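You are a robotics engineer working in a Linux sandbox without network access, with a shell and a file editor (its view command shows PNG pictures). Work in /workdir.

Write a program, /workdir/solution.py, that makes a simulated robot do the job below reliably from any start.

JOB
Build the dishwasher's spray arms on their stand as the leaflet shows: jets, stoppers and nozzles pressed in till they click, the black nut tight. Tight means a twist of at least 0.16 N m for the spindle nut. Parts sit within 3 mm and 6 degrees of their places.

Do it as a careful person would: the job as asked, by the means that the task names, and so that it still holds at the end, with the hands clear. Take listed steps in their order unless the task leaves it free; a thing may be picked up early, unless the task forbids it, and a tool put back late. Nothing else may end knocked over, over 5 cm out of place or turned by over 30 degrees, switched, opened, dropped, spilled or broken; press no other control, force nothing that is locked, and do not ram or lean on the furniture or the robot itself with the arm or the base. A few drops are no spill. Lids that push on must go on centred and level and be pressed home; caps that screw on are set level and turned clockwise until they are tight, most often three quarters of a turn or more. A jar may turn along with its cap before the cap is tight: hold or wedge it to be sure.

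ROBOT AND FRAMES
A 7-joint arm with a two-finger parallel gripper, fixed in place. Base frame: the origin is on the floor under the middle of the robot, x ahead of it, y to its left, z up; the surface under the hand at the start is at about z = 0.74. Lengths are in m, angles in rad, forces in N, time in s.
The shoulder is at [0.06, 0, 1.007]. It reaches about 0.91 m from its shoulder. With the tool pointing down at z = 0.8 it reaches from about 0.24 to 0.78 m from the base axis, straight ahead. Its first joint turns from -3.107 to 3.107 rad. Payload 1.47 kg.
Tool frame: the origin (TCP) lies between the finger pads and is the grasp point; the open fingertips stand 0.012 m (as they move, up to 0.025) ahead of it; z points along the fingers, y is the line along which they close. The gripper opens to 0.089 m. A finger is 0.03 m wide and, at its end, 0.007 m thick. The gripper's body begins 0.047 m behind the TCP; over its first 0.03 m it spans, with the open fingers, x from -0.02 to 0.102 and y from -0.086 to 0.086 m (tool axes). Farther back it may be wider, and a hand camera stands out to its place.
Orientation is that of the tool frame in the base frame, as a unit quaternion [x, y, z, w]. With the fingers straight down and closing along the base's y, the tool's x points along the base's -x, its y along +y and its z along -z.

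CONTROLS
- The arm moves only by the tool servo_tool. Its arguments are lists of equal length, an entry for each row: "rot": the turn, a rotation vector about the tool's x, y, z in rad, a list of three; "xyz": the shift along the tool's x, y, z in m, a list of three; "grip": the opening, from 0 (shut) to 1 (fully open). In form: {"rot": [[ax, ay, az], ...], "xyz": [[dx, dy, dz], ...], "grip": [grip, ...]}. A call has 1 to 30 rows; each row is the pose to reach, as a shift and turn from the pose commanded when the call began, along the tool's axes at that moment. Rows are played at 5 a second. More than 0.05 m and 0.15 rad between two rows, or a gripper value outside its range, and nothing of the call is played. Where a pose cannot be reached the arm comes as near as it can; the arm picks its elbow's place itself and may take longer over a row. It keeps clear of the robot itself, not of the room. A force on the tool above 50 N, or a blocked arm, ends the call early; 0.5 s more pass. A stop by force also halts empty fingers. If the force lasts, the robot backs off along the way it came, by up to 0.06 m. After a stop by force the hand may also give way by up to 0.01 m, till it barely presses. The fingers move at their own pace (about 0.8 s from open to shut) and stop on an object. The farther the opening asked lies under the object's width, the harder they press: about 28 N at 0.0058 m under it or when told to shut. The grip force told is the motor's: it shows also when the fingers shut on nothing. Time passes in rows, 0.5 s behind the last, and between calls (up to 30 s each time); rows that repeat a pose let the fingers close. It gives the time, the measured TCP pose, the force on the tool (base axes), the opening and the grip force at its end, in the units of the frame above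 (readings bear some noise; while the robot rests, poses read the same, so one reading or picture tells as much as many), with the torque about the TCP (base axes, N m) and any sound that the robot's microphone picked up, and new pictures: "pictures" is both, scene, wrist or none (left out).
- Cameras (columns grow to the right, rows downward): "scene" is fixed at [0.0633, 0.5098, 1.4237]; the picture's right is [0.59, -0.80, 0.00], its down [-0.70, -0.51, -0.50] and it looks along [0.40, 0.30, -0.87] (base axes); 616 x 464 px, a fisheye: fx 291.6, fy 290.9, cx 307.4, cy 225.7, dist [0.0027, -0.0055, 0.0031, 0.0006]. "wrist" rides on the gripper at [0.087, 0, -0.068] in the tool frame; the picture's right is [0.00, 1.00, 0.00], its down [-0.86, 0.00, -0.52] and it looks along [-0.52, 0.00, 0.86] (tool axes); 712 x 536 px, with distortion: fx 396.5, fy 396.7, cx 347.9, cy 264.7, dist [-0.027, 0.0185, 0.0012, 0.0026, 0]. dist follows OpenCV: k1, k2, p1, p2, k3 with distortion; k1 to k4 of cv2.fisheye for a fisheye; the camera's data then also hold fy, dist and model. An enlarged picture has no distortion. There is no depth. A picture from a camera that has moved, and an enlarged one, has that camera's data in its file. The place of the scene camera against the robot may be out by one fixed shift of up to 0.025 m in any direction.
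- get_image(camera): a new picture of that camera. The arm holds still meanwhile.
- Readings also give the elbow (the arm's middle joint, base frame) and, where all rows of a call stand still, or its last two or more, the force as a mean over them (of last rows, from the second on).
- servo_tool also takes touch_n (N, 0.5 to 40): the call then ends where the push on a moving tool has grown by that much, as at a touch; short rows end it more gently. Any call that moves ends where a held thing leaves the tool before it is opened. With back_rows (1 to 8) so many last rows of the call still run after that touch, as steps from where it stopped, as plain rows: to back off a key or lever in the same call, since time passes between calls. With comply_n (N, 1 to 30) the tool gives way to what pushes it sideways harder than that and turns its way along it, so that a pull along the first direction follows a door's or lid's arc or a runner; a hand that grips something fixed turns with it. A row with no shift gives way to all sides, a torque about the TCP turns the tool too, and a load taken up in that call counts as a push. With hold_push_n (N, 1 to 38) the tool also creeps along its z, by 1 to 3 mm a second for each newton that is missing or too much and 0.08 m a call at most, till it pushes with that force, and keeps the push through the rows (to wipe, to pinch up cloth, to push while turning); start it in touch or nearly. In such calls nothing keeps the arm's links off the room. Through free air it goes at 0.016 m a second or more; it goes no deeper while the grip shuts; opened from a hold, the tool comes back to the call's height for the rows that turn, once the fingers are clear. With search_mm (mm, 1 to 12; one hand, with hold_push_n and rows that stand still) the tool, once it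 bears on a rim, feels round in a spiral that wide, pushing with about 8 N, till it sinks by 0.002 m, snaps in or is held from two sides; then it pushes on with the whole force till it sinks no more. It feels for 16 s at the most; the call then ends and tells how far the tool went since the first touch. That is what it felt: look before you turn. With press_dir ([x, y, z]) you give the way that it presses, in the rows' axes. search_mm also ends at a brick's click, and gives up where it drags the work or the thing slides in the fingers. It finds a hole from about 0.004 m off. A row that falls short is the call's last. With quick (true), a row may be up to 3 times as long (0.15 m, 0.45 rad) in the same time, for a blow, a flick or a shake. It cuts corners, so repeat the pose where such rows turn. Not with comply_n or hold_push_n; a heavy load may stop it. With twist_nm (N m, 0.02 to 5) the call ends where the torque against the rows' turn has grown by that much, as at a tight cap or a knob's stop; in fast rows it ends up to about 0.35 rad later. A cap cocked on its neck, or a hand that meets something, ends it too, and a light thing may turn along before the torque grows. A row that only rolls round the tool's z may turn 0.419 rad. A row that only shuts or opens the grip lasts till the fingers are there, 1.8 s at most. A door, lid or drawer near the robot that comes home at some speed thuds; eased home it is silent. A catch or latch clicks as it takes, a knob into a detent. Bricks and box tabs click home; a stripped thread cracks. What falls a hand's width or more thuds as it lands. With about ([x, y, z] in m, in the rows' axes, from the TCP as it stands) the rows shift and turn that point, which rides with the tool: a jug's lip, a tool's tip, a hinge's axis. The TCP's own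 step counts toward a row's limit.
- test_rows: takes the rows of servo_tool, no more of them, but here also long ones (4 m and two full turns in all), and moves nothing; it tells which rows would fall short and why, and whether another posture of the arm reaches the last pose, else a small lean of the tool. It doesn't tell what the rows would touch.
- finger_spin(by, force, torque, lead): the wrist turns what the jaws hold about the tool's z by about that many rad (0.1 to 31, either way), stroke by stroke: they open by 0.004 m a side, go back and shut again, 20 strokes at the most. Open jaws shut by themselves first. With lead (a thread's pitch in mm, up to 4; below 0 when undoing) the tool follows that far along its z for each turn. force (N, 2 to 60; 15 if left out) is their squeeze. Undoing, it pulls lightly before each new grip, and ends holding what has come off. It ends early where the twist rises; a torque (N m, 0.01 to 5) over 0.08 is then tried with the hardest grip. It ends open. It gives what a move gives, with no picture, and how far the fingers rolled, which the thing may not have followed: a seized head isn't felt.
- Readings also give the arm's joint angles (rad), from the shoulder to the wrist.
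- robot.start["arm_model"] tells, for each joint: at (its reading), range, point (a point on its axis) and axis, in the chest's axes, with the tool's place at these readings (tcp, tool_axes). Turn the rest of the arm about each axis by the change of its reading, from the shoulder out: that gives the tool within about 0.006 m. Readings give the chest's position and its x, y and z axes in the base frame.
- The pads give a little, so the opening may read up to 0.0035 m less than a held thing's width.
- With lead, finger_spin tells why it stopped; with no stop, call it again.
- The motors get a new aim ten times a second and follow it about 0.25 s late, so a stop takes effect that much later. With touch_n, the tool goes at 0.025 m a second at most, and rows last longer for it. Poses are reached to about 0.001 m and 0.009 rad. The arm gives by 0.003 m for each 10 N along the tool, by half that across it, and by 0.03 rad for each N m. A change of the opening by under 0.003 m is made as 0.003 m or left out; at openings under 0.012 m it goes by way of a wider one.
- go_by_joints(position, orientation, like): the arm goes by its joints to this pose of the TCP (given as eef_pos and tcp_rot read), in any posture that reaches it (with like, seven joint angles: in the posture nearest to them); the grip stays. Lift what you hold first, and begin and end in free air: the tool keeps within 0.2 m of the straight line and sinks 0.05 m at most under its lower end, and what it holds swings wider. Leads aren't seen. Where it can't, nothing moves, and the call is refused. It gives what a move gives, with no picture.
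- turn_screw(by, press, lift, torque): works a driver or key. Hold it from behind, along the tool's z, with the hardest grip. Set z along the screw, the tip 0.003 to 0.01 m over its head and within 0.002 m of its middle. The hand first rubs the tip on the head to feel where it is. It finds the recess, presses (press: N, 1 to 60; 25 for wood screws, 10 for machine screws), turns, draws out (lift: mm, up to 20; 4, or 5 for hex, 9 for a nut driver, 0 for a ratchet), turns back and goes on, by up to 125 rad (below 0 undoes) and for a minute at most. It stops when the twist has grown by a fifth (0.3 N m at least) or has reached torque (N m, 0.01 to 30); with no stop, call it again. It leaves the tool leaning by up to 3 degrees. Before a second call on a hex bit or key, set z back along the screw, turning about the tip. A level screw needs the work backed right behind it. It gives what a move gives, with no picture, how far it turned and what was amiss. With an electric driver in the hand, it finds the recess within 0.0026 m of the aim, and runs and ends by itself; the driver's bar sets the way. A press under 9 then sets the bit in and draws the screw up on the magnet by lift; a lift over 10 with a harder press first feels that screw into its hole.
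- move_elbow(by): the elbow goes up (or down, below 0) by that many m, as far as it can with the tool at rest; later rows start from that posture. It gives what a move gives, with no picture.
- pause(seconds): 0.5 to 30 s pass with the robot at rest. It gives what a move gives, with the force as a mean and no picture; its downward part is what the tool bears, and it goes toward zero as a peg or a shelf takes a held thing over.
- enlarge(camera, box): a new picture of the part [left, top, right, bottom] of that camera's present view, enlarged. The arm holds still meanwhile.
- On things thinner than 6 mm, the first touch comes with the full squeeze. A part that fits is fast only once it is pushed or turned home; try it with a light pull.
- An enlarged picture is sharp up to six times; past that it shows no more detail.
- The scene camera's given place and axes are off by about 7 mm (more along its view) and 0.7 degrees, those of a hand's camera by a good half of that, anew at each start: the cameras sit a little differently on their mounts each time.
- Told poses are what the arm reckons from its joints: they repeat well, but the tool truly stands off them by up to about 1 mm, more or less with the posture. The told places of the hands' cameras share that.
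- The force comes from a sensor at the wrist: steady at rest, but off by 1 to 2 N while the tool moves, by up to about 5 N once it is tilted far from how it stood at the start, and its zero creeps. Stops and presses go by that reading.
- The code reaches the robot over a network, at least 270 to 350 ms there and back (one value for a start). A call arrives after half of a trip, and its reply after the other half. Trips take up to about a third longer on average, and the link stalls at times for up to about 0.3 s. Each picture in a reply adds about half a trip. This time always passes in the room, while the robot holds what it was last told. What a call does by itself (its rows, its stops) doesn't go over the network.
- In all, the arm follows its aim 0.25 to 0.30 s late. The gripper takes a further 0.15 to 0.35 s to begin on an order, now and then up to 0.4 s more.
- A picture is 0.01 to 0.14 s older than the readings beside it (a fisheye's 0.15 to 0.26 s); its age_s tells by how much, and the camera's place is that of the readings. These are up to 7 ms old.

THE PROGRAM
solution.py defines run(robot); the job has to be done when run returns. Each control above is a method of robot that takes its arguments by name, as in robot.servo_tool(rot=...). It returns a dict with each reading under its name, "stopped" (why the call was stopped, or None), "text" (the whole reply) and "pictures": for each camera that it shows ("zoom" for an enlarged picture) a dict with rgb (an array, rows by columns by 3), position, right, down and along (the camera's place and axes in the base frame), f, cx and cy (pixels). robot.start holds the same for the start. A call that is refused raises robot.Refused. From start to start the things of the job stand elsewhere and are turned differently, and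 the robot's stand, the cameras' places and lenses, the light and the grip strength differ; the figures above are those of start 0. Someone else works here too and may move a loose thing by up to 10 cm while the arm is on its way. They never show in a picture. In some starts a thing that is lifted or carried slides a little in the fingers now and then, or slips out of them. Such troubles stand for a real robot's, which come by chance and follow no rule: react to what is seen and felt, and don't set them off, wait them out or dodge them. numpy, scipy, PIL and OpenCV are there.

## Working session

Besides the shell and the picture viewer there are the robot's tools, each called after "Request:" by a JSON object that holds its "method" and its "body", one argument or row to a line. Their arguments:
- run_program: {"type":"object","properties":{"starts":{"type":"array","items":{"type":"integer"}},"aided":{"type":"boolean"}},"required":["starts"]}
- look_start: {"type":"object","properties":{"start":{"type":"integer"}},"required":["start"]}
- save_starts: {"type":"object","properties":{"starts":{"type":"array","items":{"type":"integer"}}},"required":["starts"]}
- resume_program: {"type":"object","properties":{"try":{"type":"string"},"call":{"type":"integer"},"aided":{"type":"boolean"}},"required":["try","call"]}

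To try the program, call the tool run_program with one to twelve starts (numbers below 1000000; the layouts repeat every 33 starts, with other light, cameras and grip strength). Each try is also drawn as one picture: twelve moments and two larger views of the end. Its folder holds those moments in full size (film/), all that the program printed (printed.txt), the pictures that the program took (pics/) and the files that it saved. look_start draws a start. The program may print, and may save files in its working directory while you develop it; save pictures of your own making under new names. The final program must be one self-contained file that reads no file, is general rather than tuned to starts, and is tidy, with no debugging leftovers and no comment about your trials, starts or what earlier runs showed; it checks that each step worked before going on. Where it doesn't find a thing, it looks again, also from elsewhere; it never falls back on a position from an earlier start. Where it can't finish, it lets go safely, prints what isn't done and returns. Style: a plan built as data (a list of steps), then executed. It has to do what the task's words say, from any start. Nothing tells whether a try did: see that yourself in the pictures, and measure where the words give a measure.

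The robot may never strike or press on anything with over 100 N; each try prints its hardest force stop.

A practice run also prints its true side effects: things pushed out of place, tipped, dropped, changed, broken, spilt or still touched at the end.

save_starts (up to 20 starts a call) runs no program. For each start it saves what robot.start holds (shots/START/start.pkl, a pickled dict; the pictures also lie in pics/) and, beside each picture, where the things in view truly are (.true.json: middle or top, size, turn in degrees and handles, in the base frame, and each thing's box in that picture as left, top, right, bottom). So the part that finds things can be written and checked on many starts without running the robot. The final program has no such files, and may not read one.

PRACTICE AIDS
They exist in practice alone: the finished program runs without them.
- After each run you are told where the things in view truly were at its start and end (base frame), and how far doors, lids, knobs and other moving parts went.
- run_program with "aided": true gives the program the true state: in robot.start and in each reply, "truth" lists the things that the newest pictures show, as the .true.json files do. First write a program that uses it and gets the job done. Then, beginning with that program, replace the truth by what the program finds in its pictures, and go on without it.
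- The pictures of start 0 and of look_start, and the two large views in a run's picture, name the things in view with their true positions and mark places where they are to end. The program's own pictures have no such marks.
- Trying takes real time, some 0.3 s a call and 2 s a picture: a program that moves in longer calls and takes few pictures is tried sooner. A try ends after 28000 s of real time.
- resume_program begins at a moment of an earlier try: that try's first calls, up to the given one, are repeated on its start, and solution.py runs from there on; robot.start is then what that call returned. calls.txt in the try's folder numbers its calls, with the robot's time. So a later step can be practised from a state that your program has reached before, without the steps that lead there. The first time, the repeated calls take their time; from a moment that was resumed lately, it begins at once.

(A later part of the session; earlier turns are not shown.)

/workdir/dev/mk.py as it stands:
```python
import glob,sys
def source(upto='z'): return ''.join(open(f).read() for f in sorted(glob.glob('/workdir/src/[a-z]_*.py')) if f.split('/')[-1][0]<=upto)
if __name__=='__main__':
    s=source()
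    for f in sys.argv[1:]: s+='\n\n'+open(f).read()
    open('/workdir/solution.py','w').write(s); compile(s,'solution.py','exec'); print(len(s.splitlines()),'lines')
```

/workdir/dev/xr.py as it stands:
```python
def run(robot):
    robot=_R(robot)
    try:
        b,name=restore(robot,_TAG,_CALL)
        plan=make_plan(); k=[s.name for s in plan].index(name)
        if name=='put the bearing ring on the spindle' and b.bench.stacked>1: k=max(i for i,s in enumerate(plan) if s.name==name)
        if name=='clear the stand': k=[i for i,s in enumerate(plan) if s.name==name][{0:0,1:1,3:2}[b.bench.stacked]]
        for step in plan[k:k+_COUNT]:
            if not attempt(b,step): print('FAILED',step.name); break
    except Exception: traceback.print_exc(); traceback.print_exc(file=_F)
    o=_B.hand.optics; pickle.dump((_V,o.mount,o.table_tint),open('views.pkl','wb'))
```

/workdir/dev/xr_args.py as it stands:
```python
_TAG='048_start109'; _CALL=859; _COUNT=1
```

```bash
cd /workdir/runs; for s in 119 125; do echo == $s; awk '$1>=551' 053_start$s/log.txt | cut -c1-200 | head -60; done; cat ../dev/log.py; cat ../dev/res.sh
```

```text
== 119
551 STEP put the rinse arm on the spindle 759s
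557   rim 6.6 [270.  225.1  16. ] [-3.   1.6  0. ]
557   refit rinse arm [270.  225.1   8. ] [-3.   1.6  0. ] 0.0 []
558  grip rinse arm [267.  226.6   8. ] [-0.9   0.44  0.  ] rank 0 lean 0.0 roll 0.0 shift -0.035 op 0.03 w 20.0
559     mv [235.4 242.2  26.2] d [-0.2  0.  -0.4] F [-0.3  0.1  0.1] T [0.03 0.08 0.02] o 29.6 
560     mv [235.5 242.3  26.5] d [-0.1  0.1 -0.1] F [0.2 0.9 0.6] T [0.   0.12 0.03] o 20.1 
561     mv [235.8 241.7  86.4] d [ 0.2 -0.5 -0.2] F [-0.3 -0.1 -1.6] T [0.1  0.14 0.01] o 20.1 
566   held 6.6 [-35.    0.   10.6] [-1.   0.1  0.8] [-0.044 -0.004  0.001]
568     mv [370.3 371.  154.7] d [-0.4  0.3 -0. ] F [ 0.  -0.3 -0.3] T [0.05 0.09 0.02] o 20.1 
569     mv [370.8 371.1 115.3] d [0.  0.  0.5] F [ 0.  -0.3  1.7] T [0.   0.15 0.02] o 20.1 touch
570     mv [370.8 371.2 115.1] d [0.  0.1 2.3] F [0.  0.  3.3] T [-0.09  0.2   0.02] o 20.1 
571   GIVEWAY False
572     mv [370.5 370.7 114.8] d [0. 0. 0.] F [0.5 1.1 0. ] T [0.05 0.04 0.01] o 20.1 touch
573     mv [370.5 370.8 114.7] d [0.  0.1 1.9] F [-0.3 -0.1  2.9] T [-0.06  0.15  0.02] o 20.1 
574   GIVEWAY False
575     mv [370.5 370.7 114.3] d [0.  0.  0.5] F [-0.5 -0.4  1.5] T [0.   0.11 0.02] o 20.1 touch
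576     mv [370.7 370.9 114. ] d [0.2 0.2 2.2] F [-0.5 -0.3  3.3] T [-0.06  0.14  0.02] o 20.1 
577   GIVEWAY False
578     mv [370.6 370.7 114.1] d [0.  0.  0.8] F [0.1 0.4 2.8] T [-0.05  0.16  0.01] o 20.1 touch
579     mv [370.7 370.8 113.9] d [0.1 0.1 2.6] F [-0.6 -0.5  5.2] T [-0.15  0.25  0.02] o 20.1 
580   GIVEWAY False
580   lower False 4.6
581     mv [370.6 370.5 122.2] d [ 0.   0.  -0.1] F [ 0.7  1.2 -0.4] T [0.09 0.02 0.01] o 20.1 touch
582     mv [370.7 370.5 124.9] d [0.1 0.  0.6] F [ 1.8  2.  -0.6] T [0.13 0.02 0.02] o 20.1 
583   GIVEWAY True
584     mv [370.7 370.8 171.2] d [-0.4 -0.3  0.6] F [ 0.2  0.3 -0.1] T [0.02 0.13 0.02] o 20.1 
584   lower True 2.5
584 MISHAP the rinse arm doesn't go down the spindle [370.7 370.8 171.2]
Traceback (most recent call last):
  File "solution.py", line 2356, in run
    try: _run(_R(robot))
         ~~~~^^^^^^^^^^^
  File "solution.py", line 2266, in run
    if not attempt(builder, step):
           ~~~~~~~^^^^^^^^^^^^^^^
  File "solution.py", line 2342, in attempt
    return _attempt(b,step,*a,**k)
  File "solution.py", line 2254, in attempt
    builder.recover()
    ~~~~~~~~~~~~~~~^^
  File "solution.py", line 1925, in recover
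    self.put_down()
    ~~~~~~~~~~~~~^^
  File "solution.py", line 2313, in g
    r=f(*a,**k); post(r,*a,**k); return r
  File "solution.py", line 1865, in put_down
    landing = self.travel(self.planner.landings(held.part, held.grip), "a free spot")
  File "solution.py", line 1668, in travel
    for reach in islice(reaches, 5):
                 ~~~~~~^^^^^^^^^^^^
  File "solution.py", line 1418, in landings
    outcomes = [resting(kind, spot, side * pointing, 0.0) for side in ((1, -1) if tipped else (1,))]
                ~~~~~~~^^^^^^^^^^^^^^^^^^^^^^^^^^^^^^^^^^
  File "solution.py", line 611, in resting
    height = kind.length / 2 - kind.stem_length * (axis[2] > 0) if abs(axis[2]) > 0.7 else 0.96 * kind.radius
                                                                                                  ^^^^^^^^^^^
AttributeError: 'Slab' object has no attribute 'radius'
585 END 831s cpu 41 {'go_by_joints': 105, 'get_image': 49, 'enlarge': 66, 'servo_tool': 560}
== 125
551 STEP put the rinse arm on the spindle 750s
556   rim 6.6 [142.7 325.8  16. ] [ 1.3 -2.6  0. ]
556   refit rinse arm [142.7 325.8   8. ] [ 1.3 -2.6  0. ] 0.0 []
557  grip rinse arm [144.  323.2   8. ] [-0.82  0.57  0.  ] rank 0 lean 0.0 roll 0.0 shift -0.035 op 0.03 w 20.0
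558     mv [115.4 343.2  26.8] d [ 0.1 -0.   0.2] F [ 0.  -0.2  0. ] T [ 0.04 -0.09  0.  ] o 29.6 
559     mv [115.4 343.2  26.8] d [ 0.1 -0.   0.2] F [0.3 0.7 0.6] T [ 0.03 -0.07  0.02] o 20.0 
560     mv [115.4 343.   86.6] d [ 0.1 -0.2  0. ] F [ 0.   0.4 -1.6] T [-0.01 -0.04  0.  ] o 20.0 
565   held 6.6 [-35.    0.   10.6] [ 4.9 -0.   1. ] [-0.063  0.004  0.002]
567     mv [366.6 367.  155.9] d [-0.4 -0.   0.3] F [0.1 0.6 0.2] T [ 0.02 -0.13 -0.01] o 20.0 
568     mv [367.8 367.6 150.3] d [0.  0.  0.5] F [1.1 0.5 1.5] T [-0.01 -0.07  0.  ] o 20.0 touch
569     mv [367.8 367.7 150.1] d [0.  0.1 2.3] F [1.6 1.1 3.8] T [-0.03 -0.08  0.  ] o 20.0 
570   GIVEWAY True
571     mv [369.1 369.2 138.4] d [0.  0.  0.1] F [2.6 2.2 0.4] T [ 0.07 -0.15  0.  ] o 20.0 touch
572     mv [369.1 369.2 138.4] d [0.  0.  2.1] F [3.2 2.4 3.4] T [ 0.01 -0.11  0.01] o 20.0 
573   GIVEWAY True
574     mv [370.8 370.5 128.4] d [ 0.  0. -0.] F [ 1.4  1.  -0.1] T [ 0.06 -0.13  0.  ] o 20.0 touch
575     mv [370.7 370.6 127.3] d [-0.1  0.1  0.9] F [0.2 0.4 0.3] T [ 0.01 -0.16 -0.01] o 20.0 
576   GIVEWAY False
577     mv [370.9 370.7 118.8] d [ 0.   0.  -2.2] F [ 3.5  3.5 -7.2] T [ 0.17 -0.16 -0.02] o 20.0 touch
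578     mv [370.9 370.6 118.9] d [ 0.  -0.1 -0.1] F [ 4.2  3.9 -4.7] T [ 0.12 -0.1  -0.02] o 20.0 
579   GIVEWAY True
580     mv [371.4 370.9 115. ] d [ 0.   0.  -0.2] F [-0.9 -1.2 -0.6] T [ 0.02 -0.14  0.01] o 20.0 touch
581     mv [371.5 371.1 114.5] d [0.1 0.2 1.3] F [-2.9 -4.   5.2] T [-0.19  0.13  0.01] o 20.0 
582   GIVEWAY True
583     mv [371.4 370.9 114.7] d [ 0.   0.  -0.1] F [-0.2 -0.4 -0.2] T [ 0.06 -0.12  0.  ] o 20.0 touch
584     mv [371.4 371.  114.5] d [0.  0.1 1.7] F [-0.1 -0.7  2.8] T [-0.04 -0.01  0.  ] o 20.0 
585   GIVEWAY False
586     mv [371.2 370.7 113.8] d [0.  0.  0.7] F [0.3 0.3 2.4] T [-0.06 -0.06  0.  ] o 20.0 touch
587     mv [371.2 370.7 113.7] d [0.  0.  2.6] F [-0.1 -0.2  3.5] T [-0.09 -0.03  0.  ] o 20.0 
588   GIVEWAY False
588   lower False 3.4
589     mv [371.1 370.7 113.9] d [0.  0.  0.1] F [0.3 0.7 0.2] T [ 0.   -0.14  0.  ] o 20.0 touch
590     mv [371.1 370.7 116.3] d [0.  0.  0.5] F [ 1.9  2.  -0.9] T [ 0.04 -0.15 -0.01] o 20.0 
591   GIVEWAY True
592     mv [371.5 370.6 172.5] d [-0.2 -0.7  1.1] F [ 0.5  0.  -0.4] T [ 0.   -0.05  0.  ] o 20.0 
592   lower True 2.9
592 MISHAP the rinse arm doesn't go down the spindle [371.5 370.6 172.5]
Traceback (most recent call last):
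  File "solution.py", line 2356, in run
    try: _run(_R(robot))
         ~~~~^^^^^^^^^^^
  File "solution.py", line 2266, in run
    if not attempt(builder, step):
           ~~~~~~~^^^^^^^^^^^^^^^
  File "solution.py", line 2342, in attempt
    return _attempt(b,step,*a,**k)
  File "solution.py", line 2254, in attempt
    builder.recover()
    ~~~~~~~~~~~~~~~^^
  File "solution.py", line 1925, in recover
    self.put_down()
    ~~~~~~~~~~~~~^^
  File "solution.py", line 2313, in g
    r=f(*a,**k); post(r,*a,**k); return r
  File "solution.py", line 1865, in put_down
    landing = self.travel(self.planner.landings(held.part, held.grip), "a free spot")
  File "solution.py", line 1668, in travel
    for reach in islice(reaches, 5):
                 ~~~~~~^^^^^^^^^^^^
  File "solution.py", line 1418, in landings
import pickle, time, traceback, zlib, collections
np.set_printoptions(precision=4, suppress=True, linewidth=200)
_F=open('log.txt','w'); _N=[0]; _V=[]; _T0=time.time(); _TM=collections.Counter(); _ST={}
G=globals()
def L(*a): print(_N[0],*a,file=_F,flush=True)
def mm(v): return np.round(1000*np.asarray(v),1)
_KINDS={k.name:k for k in SMALL_KINDS+(PLATE,JET_BOARD,WASH_ARM,RINSE_ARM,NOZZLE_BOARD,LEAFLET)}
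def _enc(o):
    if isinstance(o,(Round,Slab)): return ('@k',o.name)
    if isinstance(o,Chart): return ('@c',o.patch.centre,o.patch.half,o.patch.cell,zlib.compress(o.table.tobytes()))
    if isinstance(o,(Thing,Bench,Arm,Optics)): return ('@o',type(o).__name__,{k:_enc(v) for k,v in vars(o).items()})
    if isinstance(o,dict): return {_enc(k):_enc(v) for k,v in o.items()}
    if isinstance(o,(list,tuple,set)): return type(o)(_enc(v) for v in o)
    return o.copy() if isinstance(o,np.ndarray) else o
def _dec(o):
    if isinstance(o,tuple) and o and isinstance(o[0],str) and o[0][0]=='@':
        if o[0]=='@k': return _KINDS[o[1]]
        if o[0]=='@c':
            c=Chart.__new__(Chart); c.patch=Patch(o[1],(o[2]+.5)*o[3],o[3]); c.table=np.frombuffer(zlib.decompress(o[4]),np.uint8).reshape(2*o[2]+1,-1).copy(); return c
        r=G[o[1]].__new__(G[o[1]]); vars(r).update({k:_dec(v) for k,v in o[2].items()}); return r
    if isinstance(o,dict): return {_dec(k):_dec(v) for k,v in o.items()}
    if isinstance(o,(list,tuple,set)): return type(o)(_dec(v) for v in o)
    return o
class _R:
    def __init__(s,r): s._r=r; s.start=r.start; s.Refused=r.Refused; s.last=r.start
    def __getattr__(s,n):
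        f=getattr(s._r,n)
        def g(**k):
            _N[0]+=1; t=time.time()
            try: r=f(**k)
            except s.Refused as e: _N[0]-=1; L('REFUSED',n,str(e)[:100],np.round(s.last['joint angles'],2),np.round(k.get('like',0),2)); raise
            _TM[n]+=time.time()-t
            if 'joint angles' in r: s.last=r
            if r.get('heard') or (r.get('stopped') and 'as much as' not in r['stopped']): L('  ',n,r.get('heard'),(r.get('stopped') or '')[:70])
            if n=='finger_spin': L('  spin',r.get('fingers rolled'),mm(r['eef_pos']))
            return r
        return g
def _wrap(o,n,post):
    f=o[n] if isinstance(o,dict) else getattr(o,n)
    def g(*a,**k):
        r=f(*a,**k); post(r,*a,**k); return r
    if isinstance(o,dict): o[n]=g
    else: setattr(o,n,g)
def _pic(r,h,*a):
    r.n=_N[0]; p=dict(r.picture); p['rgb']=cv2.imencode('.jpg',p['rgb'][...,::-1],[1,96])[1]; _V.append((_N[0],p,r.opening))
_wrap(Hand,'picture',_pic); _wrap(Hand,'zoom',_pic)
def _mv(r,h,*a,**k):
    if k.get('rest') or k.get('touch_n') or k.get('opening')==0: L('    mv',mm(h.place),'d',mm(h.place-h.aim),'F',h.push.round(1),'T',h.torque,'o',mm(h.opening),'touch'*r)
_wrap(Hand,'move',_mv)
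_wrap(G,'find_rim',lambda r,v,near,rad,*a,**k:L('  rim',mm(rad),mm(near),None if r is None else mm(r-near)))
_wrap(G,'measure_rinse_arm',lambda r,v,arm,*a:L('  rinse',None if r is None else round(wrap(bearing(r)-bearing(_B.bench.stand.across)),3)))
_wrap(G,'measure_held',lambda r,v,c,ax,rad:L('  held',mm(rad[0]),mm(c),None if r is None else '%s %s'%(mm(r[0]-c),(r[1]-ax).round(3))))
_wrap(Fetcher,'hover_over',lambda g,s,p:L(' grip',p.kind.name,mm(p.centre),p.axis.round(2),'rank',g.hold.rank,'lean',g.hold.lean,'roll',g.hold.roll,'shift',g.hold.shift,'op',g.opening,'w',mm(g.hold.width)))
_wrap(Fetcher,'put_down',lambda p,s:L(' put',p.kind.name,mm(p.centre)))
_wrap(Fetcher,'measure_stand',lambda p,s:L(' stand',mm(s.bench.stand.centre),np.degrees(bearing(s.bench.stand.axis)),'mount',s.hand.optics.mount))
_wrap(Bench,'read_survey',lambda r,b,v:L(' survey',[k.name for k in b.slabs],b.leaflet is not None,len(b.clutter),{k.name:len(b.loose(k)) for k in SMALL_KINDS}))
_refit=Fetcher.refit
def _rf(s,p,ax):
    c,a=p.centre,p.axis; fp=G['fit_part']; sc=[]
    def w(*x): r=fp(*x); sc.append(round(float(r[1]),2)); return r
    G['fit_part']=w
    try: _refit(s,p,ax)
    finally: G['fit_part']=fp; L('  refit',p.kind.name,mm(c),mm(p.centre-c),round(wrap(bearing(p.axis)-bearing(a)),2),sc)
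Fetcher.refit=_rf
_attempt=attempt
def attempt(b,step,*a,**k):
    G['_B']=b; L('STEP',step.name,'%.0fs'%(time.time()-_T0))
    _ST[_N[0]]=_enc((step.name,b.arm,b.bench,b.hand.optics,b.hand.asked,{k:v for k,v in b.hand.lens.items() if k!='rgb'},b.hand.lens['rgb'].shape))
    pickle.dump(_ST,open('states.pkl','wb'))
    return _attempt(b,step,*a,**k)
def restore(robot,tag,call):
    import glob
    name,arm,bench,optics,asked,lens,shape=_dec(pickle.load(open(glob.glob(f'/workdir/runs/{tag}*')[0]+'/states.pkl','rb'))[call])
    return assemble(robot,arm,bench,optics,asked,dict(lens,rgb=np.zeros(shape,np.uint8)),call),name
def assemble(robot,arm,bench,optics,asked,lens,call):
    _N[0]=call; robot.start=dict(robot.start,pictures={'wrist':lens}); b=Builder.__new__(Builder); b.arm,b.bench=arm,bench; b.hand=h=Hand(robot,arm); h.optics=optics; h.asked=asked
    h.read(robot.start); h.aim=h.place; b.planner=Planner(arm,bench); b.tried=[]; G['_B']=b
    return b
_mi=Mishap.__init__
def _m(s,*a): _mi(s,*a); L('MISHAP',*a,mm(_B.hand.place))
Mishap.__init__=_m
_run=run
def run(robot):
    try: _run(_R(robot))
    except Exception: traceback.print_exc(); traceback.print_exc(file=_F)
    L('END %.0fs'%(time.time()-_T0),'cpu %.0f'%time.process_time(),{k:round(v) for k,v in _TM.items()}); o=_B.hand.optics
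    pickle.dump((_V,o.mount,o.table_tint),open('views.pkl','wb'))
_wrap(Builder,'peg_depth',lambda r,*a:L('  depth',mm(r)))
_wrap(Builder,'feel_top',lambda r,*a:L('  nutrise',mm(r)))
_wrap(Builder,'is_seated',lambda r,*a:L('  SEATED',r))
_wrap(Builder,'give_way',lambda r,*a:L('  GIVEWAY',r))
_wrap(Builder,'press_home',lambda r,*a:L('  TOPPRESS'))
_wrap(Builder,'slide',lambda r,s,z:L('  lower',r,mm(s.hand.foot[2]-z)))
_gbj=Hand.go_by_joints
def _g(h,q):
    if h.held is not None: L('  fixposture',(h.joints-q).round(2),mm(h.place-h.arm.pose(q)[0]))
    return _gbj(h,q)
Hand.go_by_joints=_g
# res.sh tag call count
echo "_TAG='$1'; _CALL=$2; _COUNT=$3" > xr_args.py; python3 mk.py log.py xr_args.py xr.py
```

```bash
cd /workdir/runs; ls 053_start119; for d in 048_start* 053_start*; do echo "$d $(awk '/STEP put the rinse/{f=1} /STEP put the bearing/{f=0} f&&/held|lower/{print}' $d/log.txt | sed 's/  */ /g' | cut -d' ' -f2- | tr '\n' '|' | cut -c1-170)"; done
```

```text
calls.txt
film
film.png
log.txt
pics
printed.txt
solution.py
states.pkl
views.pkl
048_start105 held 6.6 [-35. 0. 10.6] [-1.9 0.2 2.3] [-0.023 0. 0. ]|lower True -0.9|
048_start106 held 6.6 [-35. 0. 10.6] [-2.8 0.2 1.8] [-0.024 -0.009 0. ]|lower True 0.3|
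048_start107 held 6.6 [-35. 0. 10.6] [-3. 0.1 2.3] [-0.011 -0.004 0. ]|lower True 0.1|
048_start108 held 6.6 [-35. 0. 10.6] [-3.1 0. 3.2] [-0.011 0.005 0. ]|lower True -0.7|
048_start109 held 6.6 [-35. 0. 10.6] [-3.6 0.3 2.4] [-0.021 0. 0. ]|lower True 0.1|
048_start110 held 6.6 [-35. 0. 10.6] [-0.5 0.2 2.6] [-0.066 -0.018 0.002]|lower True -0.2|
048_start111 held 6.6 [-35. 0. 10.6] [ 0.3 0.2 -0.2] [-0.039 -0.018 0.001]|lower True -0.4|
048_start112 held 6.6 [-35. 0. 10.6] [-3.6 0.3 3.1] [-0.01 -0.002 0. ]|lower True -0.9|
048_start113 held 6.6 [-35. 0. 10.6] [-0.3 0.2 0.5] [-0.025 -0.006 0. ]|lower True -0.3|
048_start114 servo_tool None stopped in row 2: the held thing left the tool; the commanded pose is |held 6.6 [-35. 0. 10.6] [ 0.6 -0.1 3.4] [-0.087 0.035 0.004]|lower True 0.8|
048_start115 held 6.6 [-35. 0. 10.6] [-3.9 0.2 3. ] [-0.009 0.001 -0. ]|lower True -0.7|
048_start130 held 6.6 [-35. 0. 10.6] [ 4.6 -0.1 -3. ] [-0.006 0.001 -0. ]|lower True 0.2|
053_start116 held 6.6 [-35. 0. 10.6] [-3.6 0.1 3.4] [-0.006 -0.002 -0. ]|lower True -1.2|
053_start117 held 6.6 [-35. 0. 10.6] [-3. 0.2 2.8] [-0.01 -0.004 -0. ]|lower True -0.3|
053_start118 held 6.6 [-35. 0. 10.6] [0. 0.3 0.4] [-0.044 -0.022 0.001]|lower True 0.3|
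053_start119 held 6.6 [-35. 0. 10.6] [-1. 0.1 0.8] [-0.044 -0.004 0.001]|lower False 4.6|lower True 2.5|landing = self.travel(self.planner.landings(held.part, held.grip), "a free spot
053_start120 held 6.6 [-35. 0. 10.6] [-1.3 0.3 3.6] [-0.08 -0.015 0.003]|lower True 0.1|
053_start121 held 6.6 [-35. 0. 10.6] [-3.8 0.1 3.4] [-0.018 0.001 0. ]|lower True -0.1|
053_start122 held 6.6 [-35. 0. 10.6] [-4.7 0.2 3.7] [-0.006 0.004 -0. ]|lower True -0.7|
053_start123 held 6.6 [-35. 0. 10.6] [-3.8 0.2 2.7] [-0.013 -0.001 0. ]|lower True -0.9|
053_start124 held 6.6 [-35. 0. 10.6] [-4.7 0.2 3.7] [-0.009 0.002 -0. ]|lower True -0.2|
053_start125 held 6.6 [-35. 0. 10.6] [ 4.9 -0. 1. ] [-0.063 0.004 0.002]|lower False 3.4|lower True 2.9|landing = self.travel(self.planner.landings(held.part, held.grip), "a free spot
053_start126 held 6.6 [-35. 0. 10.6] [-2.3 0.1 1.7] [-0.027 -0.005 0. ]|lower True -0.1|
053_start127 held 6.6 [-35. 0. 10.6] [-5. 0.2 3.1] [-0.015 0.004 0. ]|lower True -0.1|
```

```bash
cd /workdir/src; cat c_find.py | sed -n 1,259p
```

```text
# ---------------------------------------------------------------------------------------------
# Finding things on the table
# ---------------------------------------------------------------------------------------------


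class Chart:
    """Several views laid together on the table: +1 where a thing is, -1 on the bare table."""

    def __init__(self, views, centre, half, hidden=(), cell=0.003):
        self.patch = Patch(at_height(centre, 0.01), half, cell)
        self.signs = self.patch.blank().astype(np.float32)
        self.bare = self.signs > 0
        nearest = np.full(self.signs.shape, np.inf)
        for view in views:
            overlay = Overlay(view, self.patch.centre, half, cell)
            solid, shown = not_table(overlay.tints), overlay.shown(hidden)
            slant = np.linalg.norm(self.patch.points - view.place, axis=2) / view.place[2]
            better = shown & (slant < nearest)
            self.signs[better], nearest[better] = 2 * solid[better] - 1, slant[better]
            self.bare |= shown & (solid < 0.3)
        self.table = self.patch.blank()
        side = int(0.025 / cell)
        wide = cv2.erode(self.bare.astype(np.uint8), np.ones((side, side), np.uint8), borderValue=0)
        if wide.any():
            cv2.fillConvexPoly(self.table, cv2.convexHull(cv2.findNonZero(wide)), 1)
            self.table = cv2.dilate(self.table, np.ones((side, side), np.uint8))
        self.signs *= self.table

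    @staticmethod
    def stencil(kind):
        """Points on a slab and round it, with weights that score 1 for a perfect match."""
        band, (x, y) = 0.012, (kind.length / 2, kind.width / 2)
        points = grid(span(-x - band, x + band, 0.002), span(-y - band, y + band, 0.001))
        inside = (np.abs(points) < [x, y]).all(1) | (np.hypot(*points.T) < kind.hub)
        around = ~inside & ((points[:, 1] < y) | (kind is not LEAFLET))
        return points, 0.5 * inside / inside.sum() - 0.5 * around / around.sum()

    def score(self, kind, x, y, angle):
        points, weights = self.stencil(kind)
        return weights @ self.patch.read(self.signs, points @ turn(angle * UP)[:2, :2].T + [x, y])

    def locate(self, kind):
        """The best place for a slab on the chart, and its score."""
        points, weights = self.stencil(kind)
        cell, best = self.patch.cell, (-1.0,)
        half = int(np.hypot(*points.T).max() / cell) + 1
        padded = cv2.copyMakeBorder(self.signs, half, half, half, half, cv2.BORDER_CONSTANT)
        for angle in np.arange(0, 2 * np.pi if kind is LEAFLET else np.pi, 0.07):
            cells = np.round(points @ turn(angle * UP)[:2, :2].T / cell).astype(int) + half
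            template = np.zeros((2 * half + 1, 2 * half + 1), np.float32)
            np.add.at(template, (cells[:, 1], cells[:, 0]), weights)
            _, score, _, (i, j) = cv2.minMaxLoc(cv2.matchTemplate(padded, template, cv2.TM_CCORR))
            if score > best[0]:
                best = (score, *self.patch.points[j, i, :2], angle)
        return self.refine(Thing(kind, at_height(best[1:3], kind.height / 2), level(best[3])))

    def refine(self, thing):
        x, score = climb(lambda x: self.score(thing.kind, *x),
                         [*thing.centre[:2], bearing(thing.axis)], [0.003, 0.003, 0.03])
        return Thing(thing.kind, at_height(x, thing.centre[2]), level(x[2])), score

    def erase(self, shape):
        self.patch.fill(self.signs, shape, 0)

    def shows_gone(self, slab):
        """Whether much bare table shows where the slab should be."""
        points, weights = self.stencil(slab.kind)
        inside = points[weights > 0] @ np.array([slab.axis, slab.across]) + slab.centre
        return np.mean(self.patch.read(self.signs, inside) < -0.5) > 0.2


def climb(score, start, steps):
    """The local maximum of a score."""
    start, steps = np.array(start), np.array(steps)
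    simplex = np.vstack([np.zeros(len(start)), np.eye(len(start))])
    best = minimize(lambda x: -score(start + x * steps), simplex[0], method="Nelder-Mead",
                    options={"initial_simplex": simplex, "xatol": 0.03, "fatol": 1.0})
    return start + best.x * steps, -best.fun


def disc(radius):
    size = 2 * int(round(radius)) + 1
    return cv2.getStructuringElement(cv2.MORPH_ELLIPSE, (size, size))


def corners(slab, margin=0.0, extra_height=0.0):
    x, y, z = np.array([slab.kind.length, slab.kind.width, slab.kind.height]) / 2
    local = grid([-x - margin, x + margin], [-y - margin, y + margin], [-z, z + extra_height])
    return slab.centre + local @ np.array([slab.axis, slab.across, UP])


def covers(slab, point, margin=0.0):
    offset = point - slab.centre
    return (abs(offset @ slab.axis) < slab.kind.length / 2 + margin
            and abs(offset @ slab.across) < slab.kind.width / 2 + margin)


def shells(kind, centre, axis):
    """The convex pieces of a turned part, each as points on its rims."""
    spokes, foot = circle(axis, 16), centre - axis * kind.length / 2
    if kind.stem:
        pieces = [[(0.0, 0.65 * kind.stem), (0.002, kind.stem), (kind.stem_length, kind.stem)],
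                  [(kind.stem_length, 0.96 * kind.radius), (kind.length - 0.004, 0.96 * kind.radius),
                   (kind.length, kind.face)]]
    else:
        chamfer = kind.radius - kind.face
        pieces = [[(0.0, kind.radius), (kind.length - chamfer, kind.radius), (kind.length, kind.face)]]
    return [np.concatenate([foot + h * axis + r * spokes for h, r in piece]) for piece in pieces]


def resting(kind, place, axis, support):
    """A part at rest on its support; a peg with its head up has its stem in a hole."""
    height = kind.length / 2 - kind.stem_length * (axis[2] > 0) if abs(axis[2]) > 0.7 else 0.96 * kind.radius
    return Thing(kind, at_height(place, support + height), axis)


def resting_axes(kind, support):
    """The ways in which a part may rest; only the boards have holes for a peg's stem."""
    lying = [level(angle) for angle in np.arange(0, 2 * np.pi, np.pi / 12)]
    if kind.stem:
        return [UP if support == JET_BOARD.height else -UP] + lying
    return [UP] + lying * (kind is SPACER)


def share_shown(view, part, hidden):
    patch = Overlay(view, part.centre, 0.06, 0.001)
    points = np.concatenate(shells(part.kind, part.centre, part.axis))
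    return patch.read(np.float32(patch.shown(hidden)), view.cast(points, part.centre[2])).mean()


def fit_part(view, kind, near, support, hidden, axes=None):
    """The pose of a small part about `near`, from its outline.  Returns it with a score up to 1."""
    cell = max(0.0003, 0.8 * view.pixel_size(near))
    patch = Overlay(view, at_height(near, support + 0.008), kind.length + kind.radius + 0.014, cell)
    shown = patch.shown(hidden)
    signs = (2 * likeness(patch.tints, kind.colour) - 1) * shown
    band = disc((0.0012 if kind.colour in HUES else 0.006) / cell)

    def weights(part):
        body, top = patch.blank(), part.centre + part.axis * kind.length / 2
        for shell in shells(kind, part.centre, part.axis):
            patch.fill(body, view.cast(shell, patch.centre[2]), 1)
        around = cv2.dilate(body, band) - body
        if kind is NUT:         # its sides mirror the table
            body = patch.fill(patch.blank(), view.cast(top + 0.0155 * circle(UP), patch.centre[2]), 1)
        elif kind.bore and not part.lying:
            patch.fill(body, view.cast(top + kind.bore * circle(UP), patch.centre[2]), 0)
        return (body - np.float32(0.7) * around) / np.float32(body.sum() + 0.7 * around.sum() + 1)

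    def match(part):
        weight = weights(part)
        return np.sum(weight * signs) / max(np.abs(weight[shown]).sum(), 0.7)

    trials, reach = [], int(0.008 / cell)
    for axis in axes or resting_axes(kind, support):
        template = weights(resting(kind, near, axis, support))[reach:-reach, reach:-reach]
        _, score, _, at = cv2.minMaxLoc(cv2.matchTemplate(signs, template, cv2.TM_CCORR))
        trials.append((score, near[:2] + (np.array(at) - reach) * cell, axis))
    fits = []
    for _, place, axis in trials[:1] + sorted(trials[1:], key=lambda trial: -trial[0])[:3]:
        def part(x):
            return resting(kind, x, turn(x[2] * UP) @ axis, support)

        x, score = climb(lambda x: match(part(x)), [*place, 0.0], [0.001, 0.001, 0.12])
        fits.append((replace(part(x), seen_from=np.linalg.norm(view.place - near)), score))
    return max(fits, key=lambda fit: fit[1] + 0.06 * fit[0].axis[2])


def spot_parts(overlay, kind, hidden, table, identify):
    """The small parts of a kind in a wide view; `identify` turns a rough place into a part or None."""
    radius = kind.radius / overlay.cell

    def share(image, kernel):
        return cv2.filter2D(image, -1, np.float32(kernel) / kernel.sum())

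    mask = likeness(overlay.tints, kind.colour) * overlay.shown(hidden)
    allowed = table & cv2.erode(np.uint8(overlay.shown()), disc(1.5 * radius))
    if kind.colour not in HUES:
        allowed &= share(mask, disc(2 * radius)) < 0.38
    for _ in range(12):
        _, most, _, (i, j) = cv2.minMaxLoc(share(mask, disc(0.9 * radius)) * allowed)
        if most < 0.45:
            return
        cv2.circle(allowed, (i, j), int(radius), 0, -1)
        part = identify(overlay.points[j, i])
        if part is not None:
            for shell in shells(kind, part.centre, part.axis):
                overlay.fill(mask, overlay.view.cast(shell, overlay.centre[2]), 0)
            yield part


def measure_stand(view, stand):
    """The stand's direction from the long edges of its plate."""
    local = grid(span(-0.185, 0.185, 0.005), [-PLATE.width / 2, PLATE.width / 2], [PLATE.height / 2])

    def outline(x):
        axis = turn(x[1] * UP) @ stand.axis
        points = stand.centre + x[0] * stand.across + local @ np.array([axis, np.cross(UP, axis), UP])
        return points, np.tile(axis, (len(points), 1))

    x, _ = fit_outline([view], outline, [0.004, 0.03], (6, 3), 0.3)
    return Thing(PLATE, stand.centre + x[0] * stand.across, turn(x[1] * UP) @ stand.axis)


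def find_rim(view, near, radius, reach, cell=0.0002, least_score=0.35):
    """A level circle at the height of `near` and within reach of it, or None."""
    steps = span(-reach, reach, 1.5 * cell)
    score, centre, _ = best_rim(view, near + grid(steps, steps, [0.0]), [UP], radius, cell)
    if score < least_score:
        return None
    return fit_rim([view], centre, UP, radius, 0.002 * np.eye(3)[:2])[0]


def measure_rinse_arm(view, arm):
    """The direction of the rinse arm on the spindle, the one nearer to that known, or None."""
    along = np.r_[span(-0.135, -0.03, 0.004), span(0.03, 0.135, 0.004)]
    local = grid(along, [-RINSE_ARM.width / 2, RINSE_ARM.width / 2], [RINSE_ARM.height / 2])

    def outline(angle, shift=0.0):
        axes = turn(angle * UP)
        return arm.centre + (local + [0, shift, 0]) @ axes.T, np.tile(axes[:, 0], (len(local), 1))

    edges, best = Edges(view, arm.centre, 0.0007), (0.4, None, None)
    shifts = span(-0.002, 0.002, 0.001)
    for angle in bearing(arm.axis) + span(-np.pi / 2, np.pi / 2, 0.008):
        scores = edges.scores(np.array([outline(angle, s)[0] for s in shifts]), outline(angle)[1])
        if scores.max() > best[0]:
            best = (scores.max(), angle, shifts[np.argmax(scores)])
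    if best[1] is None:
        return None
    x, _ = fit_outline([view], lambda x: outline(best[1] + x[0], best[2] + x[1]), [0.01, 0.002], (3,))
    return level(best[1] + x[0])


def measure_held(view, centre, axis, radii):
    """The held part's top, looked for about its expected centre and axis, all in the tool's frame.

    Between the pads a part can only slide and turn in their plane.
    """
    tcp, axes = view.tool
    x, y, z = axes.T
    centre, axis = tcp + axes @ centre, axes @ axis

    def search(reach, tilt):
        steps = span(-reach, reach, 0.0004)
        centres = centre + grid(steps, [-0.0003, 0.0003], steps) @ axes.T
        return best_rim(view, centres, [turn(a * y) @ axis for a in span(-tilt, tilt, 0.09)], radii)

    best = search(0.0025, 0.09)
    if best[0] < 0.6:
        farther = search(0.009, 0.45)
        best = farther if farther[0] > best[0] + 0.12 else best
    if best[0] < 0.4:
        return None
    sides = [0.1 * y, 0.03 * np.cross(y, best[2])]
    middle, normal, share = fit_rim([view], best[1], best[2], radii, [0.002 * x, 0.001 * y, 0.002 * z], sides)
    return (axes.T @ (middle - tcp), axes.T @ normal) if share > 0.4 else None
```

```bash
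cd /workdir/runs; awk '/STEP put the rinse/{f=1} /STEP put the bearing/{f=0} f' 053_start116/log.txt | cut -c1-160 | head -24; for d in 048_start* 053_start*; do echo "$d $(grep -m1 ' stand ' $d/log.txt | cut -c1-0 2>/dev/null)$(awk '/STEP put the wash/{f=1} /STEP press/{f=0} f&&/held|lower/{print}' $d/log.txt | sed 's/  */ /g' | cut -d' ' -f2- | tr '\n' '|' | cut -c1-170)"; done; echo; for d in 048_start* 053_start*; do echo "$d $(awk '/STEP put the rinse/{f=1} /STEP put the bearing/{f=0} f&&/touch$/{print $3,$4,$5,$6}' $d/log.txt | tr '\n' '|' | cut -c1-170)"; done
```

```text
500 STEP put the rinse arm on the spindle 644s
505   rim 6.6 [276.8 238.8  16. ] [0.4 0.6 0. ]
505   refit rinse arm [276.8 238.8   8. ] [0.4 0.6 0. ] 0.0 []
506  grip rinse arm [277.3 239.3   8. ] [-0.74  0.68  0.  ] rank 0 lean 0.0 roll 0.0 shift -0.035 op 0.03 w 20.0
507     mv [251.5 262.8  26.2] d [-0.  -0.2 -0.4] F [ 0.  -0.1 -0.4] T [ 0.01 -0.06  0.  ] o 30.0 
508     mv [251.6 263.   26.4] d [ 0.1 -0.  -0.2] F [ 0.1 -0.1 -0.1] T [ 0.01 -0.04  0.01] o 20.1 
509     mv [251.2 262.8  86.2] d [-0.3 -0.2 -0.4] F [-0.1 -0.1 -1.5] T [ 0.04 -0.03  0.01] o 20.1 
514   held 6.6 [-35.    0.   10.6] [-3.6  0.1  3.4] [-0.006 -0.002 -0.   ]
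516     mv [369.3 368.4 155.2] d [-0.2 -0.2 -0.1] F [0.2 0.1 0. ] T [ 0.01 -0.08  0.  ] o 20.1 
517     mv [369.2 370.  115.2] d [0.  0.  0.2] F [-0.1  2.5  0.6] T [ 0.08 -0.05 -0.07] o 20.1 touch
518     mv [369.3 370.2 114.4] d [0.1 0.2 1.4] F [0.7 3.6 1.2] T [ 0.05 -0.05 -0.08] o 20.1 
519   GIVEWAY True
520     mv [369.8 370.1 109.2] d [ 0.4 -1.   0.8] F [-1.1  2.5  1.5] T [ 0.03 -0.02 -0.08] o 20.1 
520   lower True -1.2
048_start105 held 6.6 [-40. 0. 8.1] [-4.4 0.1 3.5] [-0.016 -0. 0. ]|lower True -0.7|
048_start106 held 6.6 [-40. 0. 8.1] [-5.6 0.3 2.8] [-0.013 -0.001 0. ]|lower True 0.4|
048_start107 held 6.6 [-40. 0. 9.5] [-3.8 -0.3 3.9] [-0.039 -0.014 0.001]|lower True 0.3|
048_start108 held 6.6 [-40. 0. 8.1] [4.1 0.3 1.8] [-0.065 0.002 0.002]|lower True 1.4|
048_start109 held 6.6 [-40. 0. 8.1] [-4.1 0.4 3. ] [-0.016 0.002 0. ]|lower True -0.6|
048_start110 held 6.6 [-40. 0. 8.1] [-5. -0. 3.] [-0.016 0.004 0. ]|lower True -0.2|
048_start111 held 6.6 [-40. 0. 8.1] [-4.9 0.1 3.1] [-0.02 0.003 0. ]|lower True 0.1|
048_start112 held 6.6 [-40. 0. 8.1] [ 0.8 -0.2 0.2] [-0.045 0.01 0.001]|lower True -0.1|
048_start113 held 6.6 [-40. 0. 8.1] [-4.3 0.2 2.5] [-0.01 0.003 0. ]|lower True 0.1|
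048_start114 held 6.6 [-40. 0. 8.1] [-6.2 0.2 3.3] [-0.018 -0.002 0. ]|lower True 0.2|
048_start115 held 6.6 [-40. 0. 8.1] [-3.8 0.2 3. ] [-0.013 0.002 0. ]|lower True -0.7|
048_start130 held 6.6 [-40. 0. 8.1] [-1.2 0.3 0.7] [-0.042 -0.004 0.001]|lower True -0.1|
053_start116 held 6.6 [-40. 0. 8.1] [-4.9 0.3 3.4] [-0.009 0.005 -0. ]|lower True -0.8|
053_start117 held 6.6 [-40. 0. 8.1] [-4.5 0.3 2.5] [-0.013 -0.002 0. ]|lower True 0.2|
053_start118 held 6.6 [-40. 0. 8.1] [-5.9 0.2 3.5] [-0.014 -0.001 0. ]|lower True 0.5|
053_start119 held 6.6 [-40. 0. 8.1] [-0.4 -0.2 5.5] [-0.094 0.016 0.005]|lower True 0.8|
053_start120 held 6.6 [-40. 0. 8.1] [-5.8 0.1 3.5] [-0.014 0. 0. ]|lower True 0.4|
053_start121 held 6.6 [-40. 0. 8.1] [-4.7 0.3 4.2] [-0.013 0.003 0. ]|lower True -0.4|
053_start122 held 6.6 [-40. 0. 8.1] [-6.1 0.2 4.2] [-0.01 0.005 0. ]|lower True -0.1|
053_start123 held 6.6 [-40. 0. 9.5] [-4.1 -0.4 4.1] [-0.049 -0.035 0.002]|lower True 0.3|
053_start124 held 6.6 [-40. 0. 8.1] [-5.4 0.3 3.4] [-0.005 0.004 -0. ]|lower True -0.3|
053_start125 held 6.6 [-40. 0. 8.1] [-4.2 0.3 3.7] [-0.015 0.001 0. ]|lower True -0.3|
053_start126 held 6.6 [-40. 0. 8.1] [-5.5 0.2 3.6] [-0.013 0.004 0. ]|lower True -0.2|
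053_start127 held 6.6 [-40. 0. 8.1] [-5.7 0.3 3.3] [-0.017 0.002 0. ]|lower True 0.3|

048_start105 [442.2 299.3 133. ]|[441.3 299.4 109.4] d|
048_start106 
048_start107 [477.1 405.6 109.9] d|
048_start108 
048_start109 [476.7 264.5 109.6] d|
048_start110 
048_start111 
048_start112 [406.9 334.9 133. ]|
048_start113 
048_start114 [526.5 50.1 133.6] d|
048_start115 
048_start130 
053_start116 [369.2 370. 115.2] d|
053_start117 
053_start118 
053_start119 [370.8 371.1 115.3] d|[370.5 370.7 114.8] d|[370.5 370.7 114.3] d|[370.6 370.7 114.1] d|[370.6 370.5 122.2] d|
053_start120 
053_start121 [441.7 370.8 110.1] d|
053_start122 
053_start123 
053_start124 
053_start125 [367.8 367.6 150.3] d|[369.1 369.2 138.4] d|[370.8 370.5 128.4] d|[370.9 370.7 118.8] d|[371.4 370.9 115. ]|[371.4 370.9 114.7] d|[371.2 370.7 113.8] d|[371.1 370.7 113.9
053_start126 
053_start127 [405.7 336.2 109.5] d|
```

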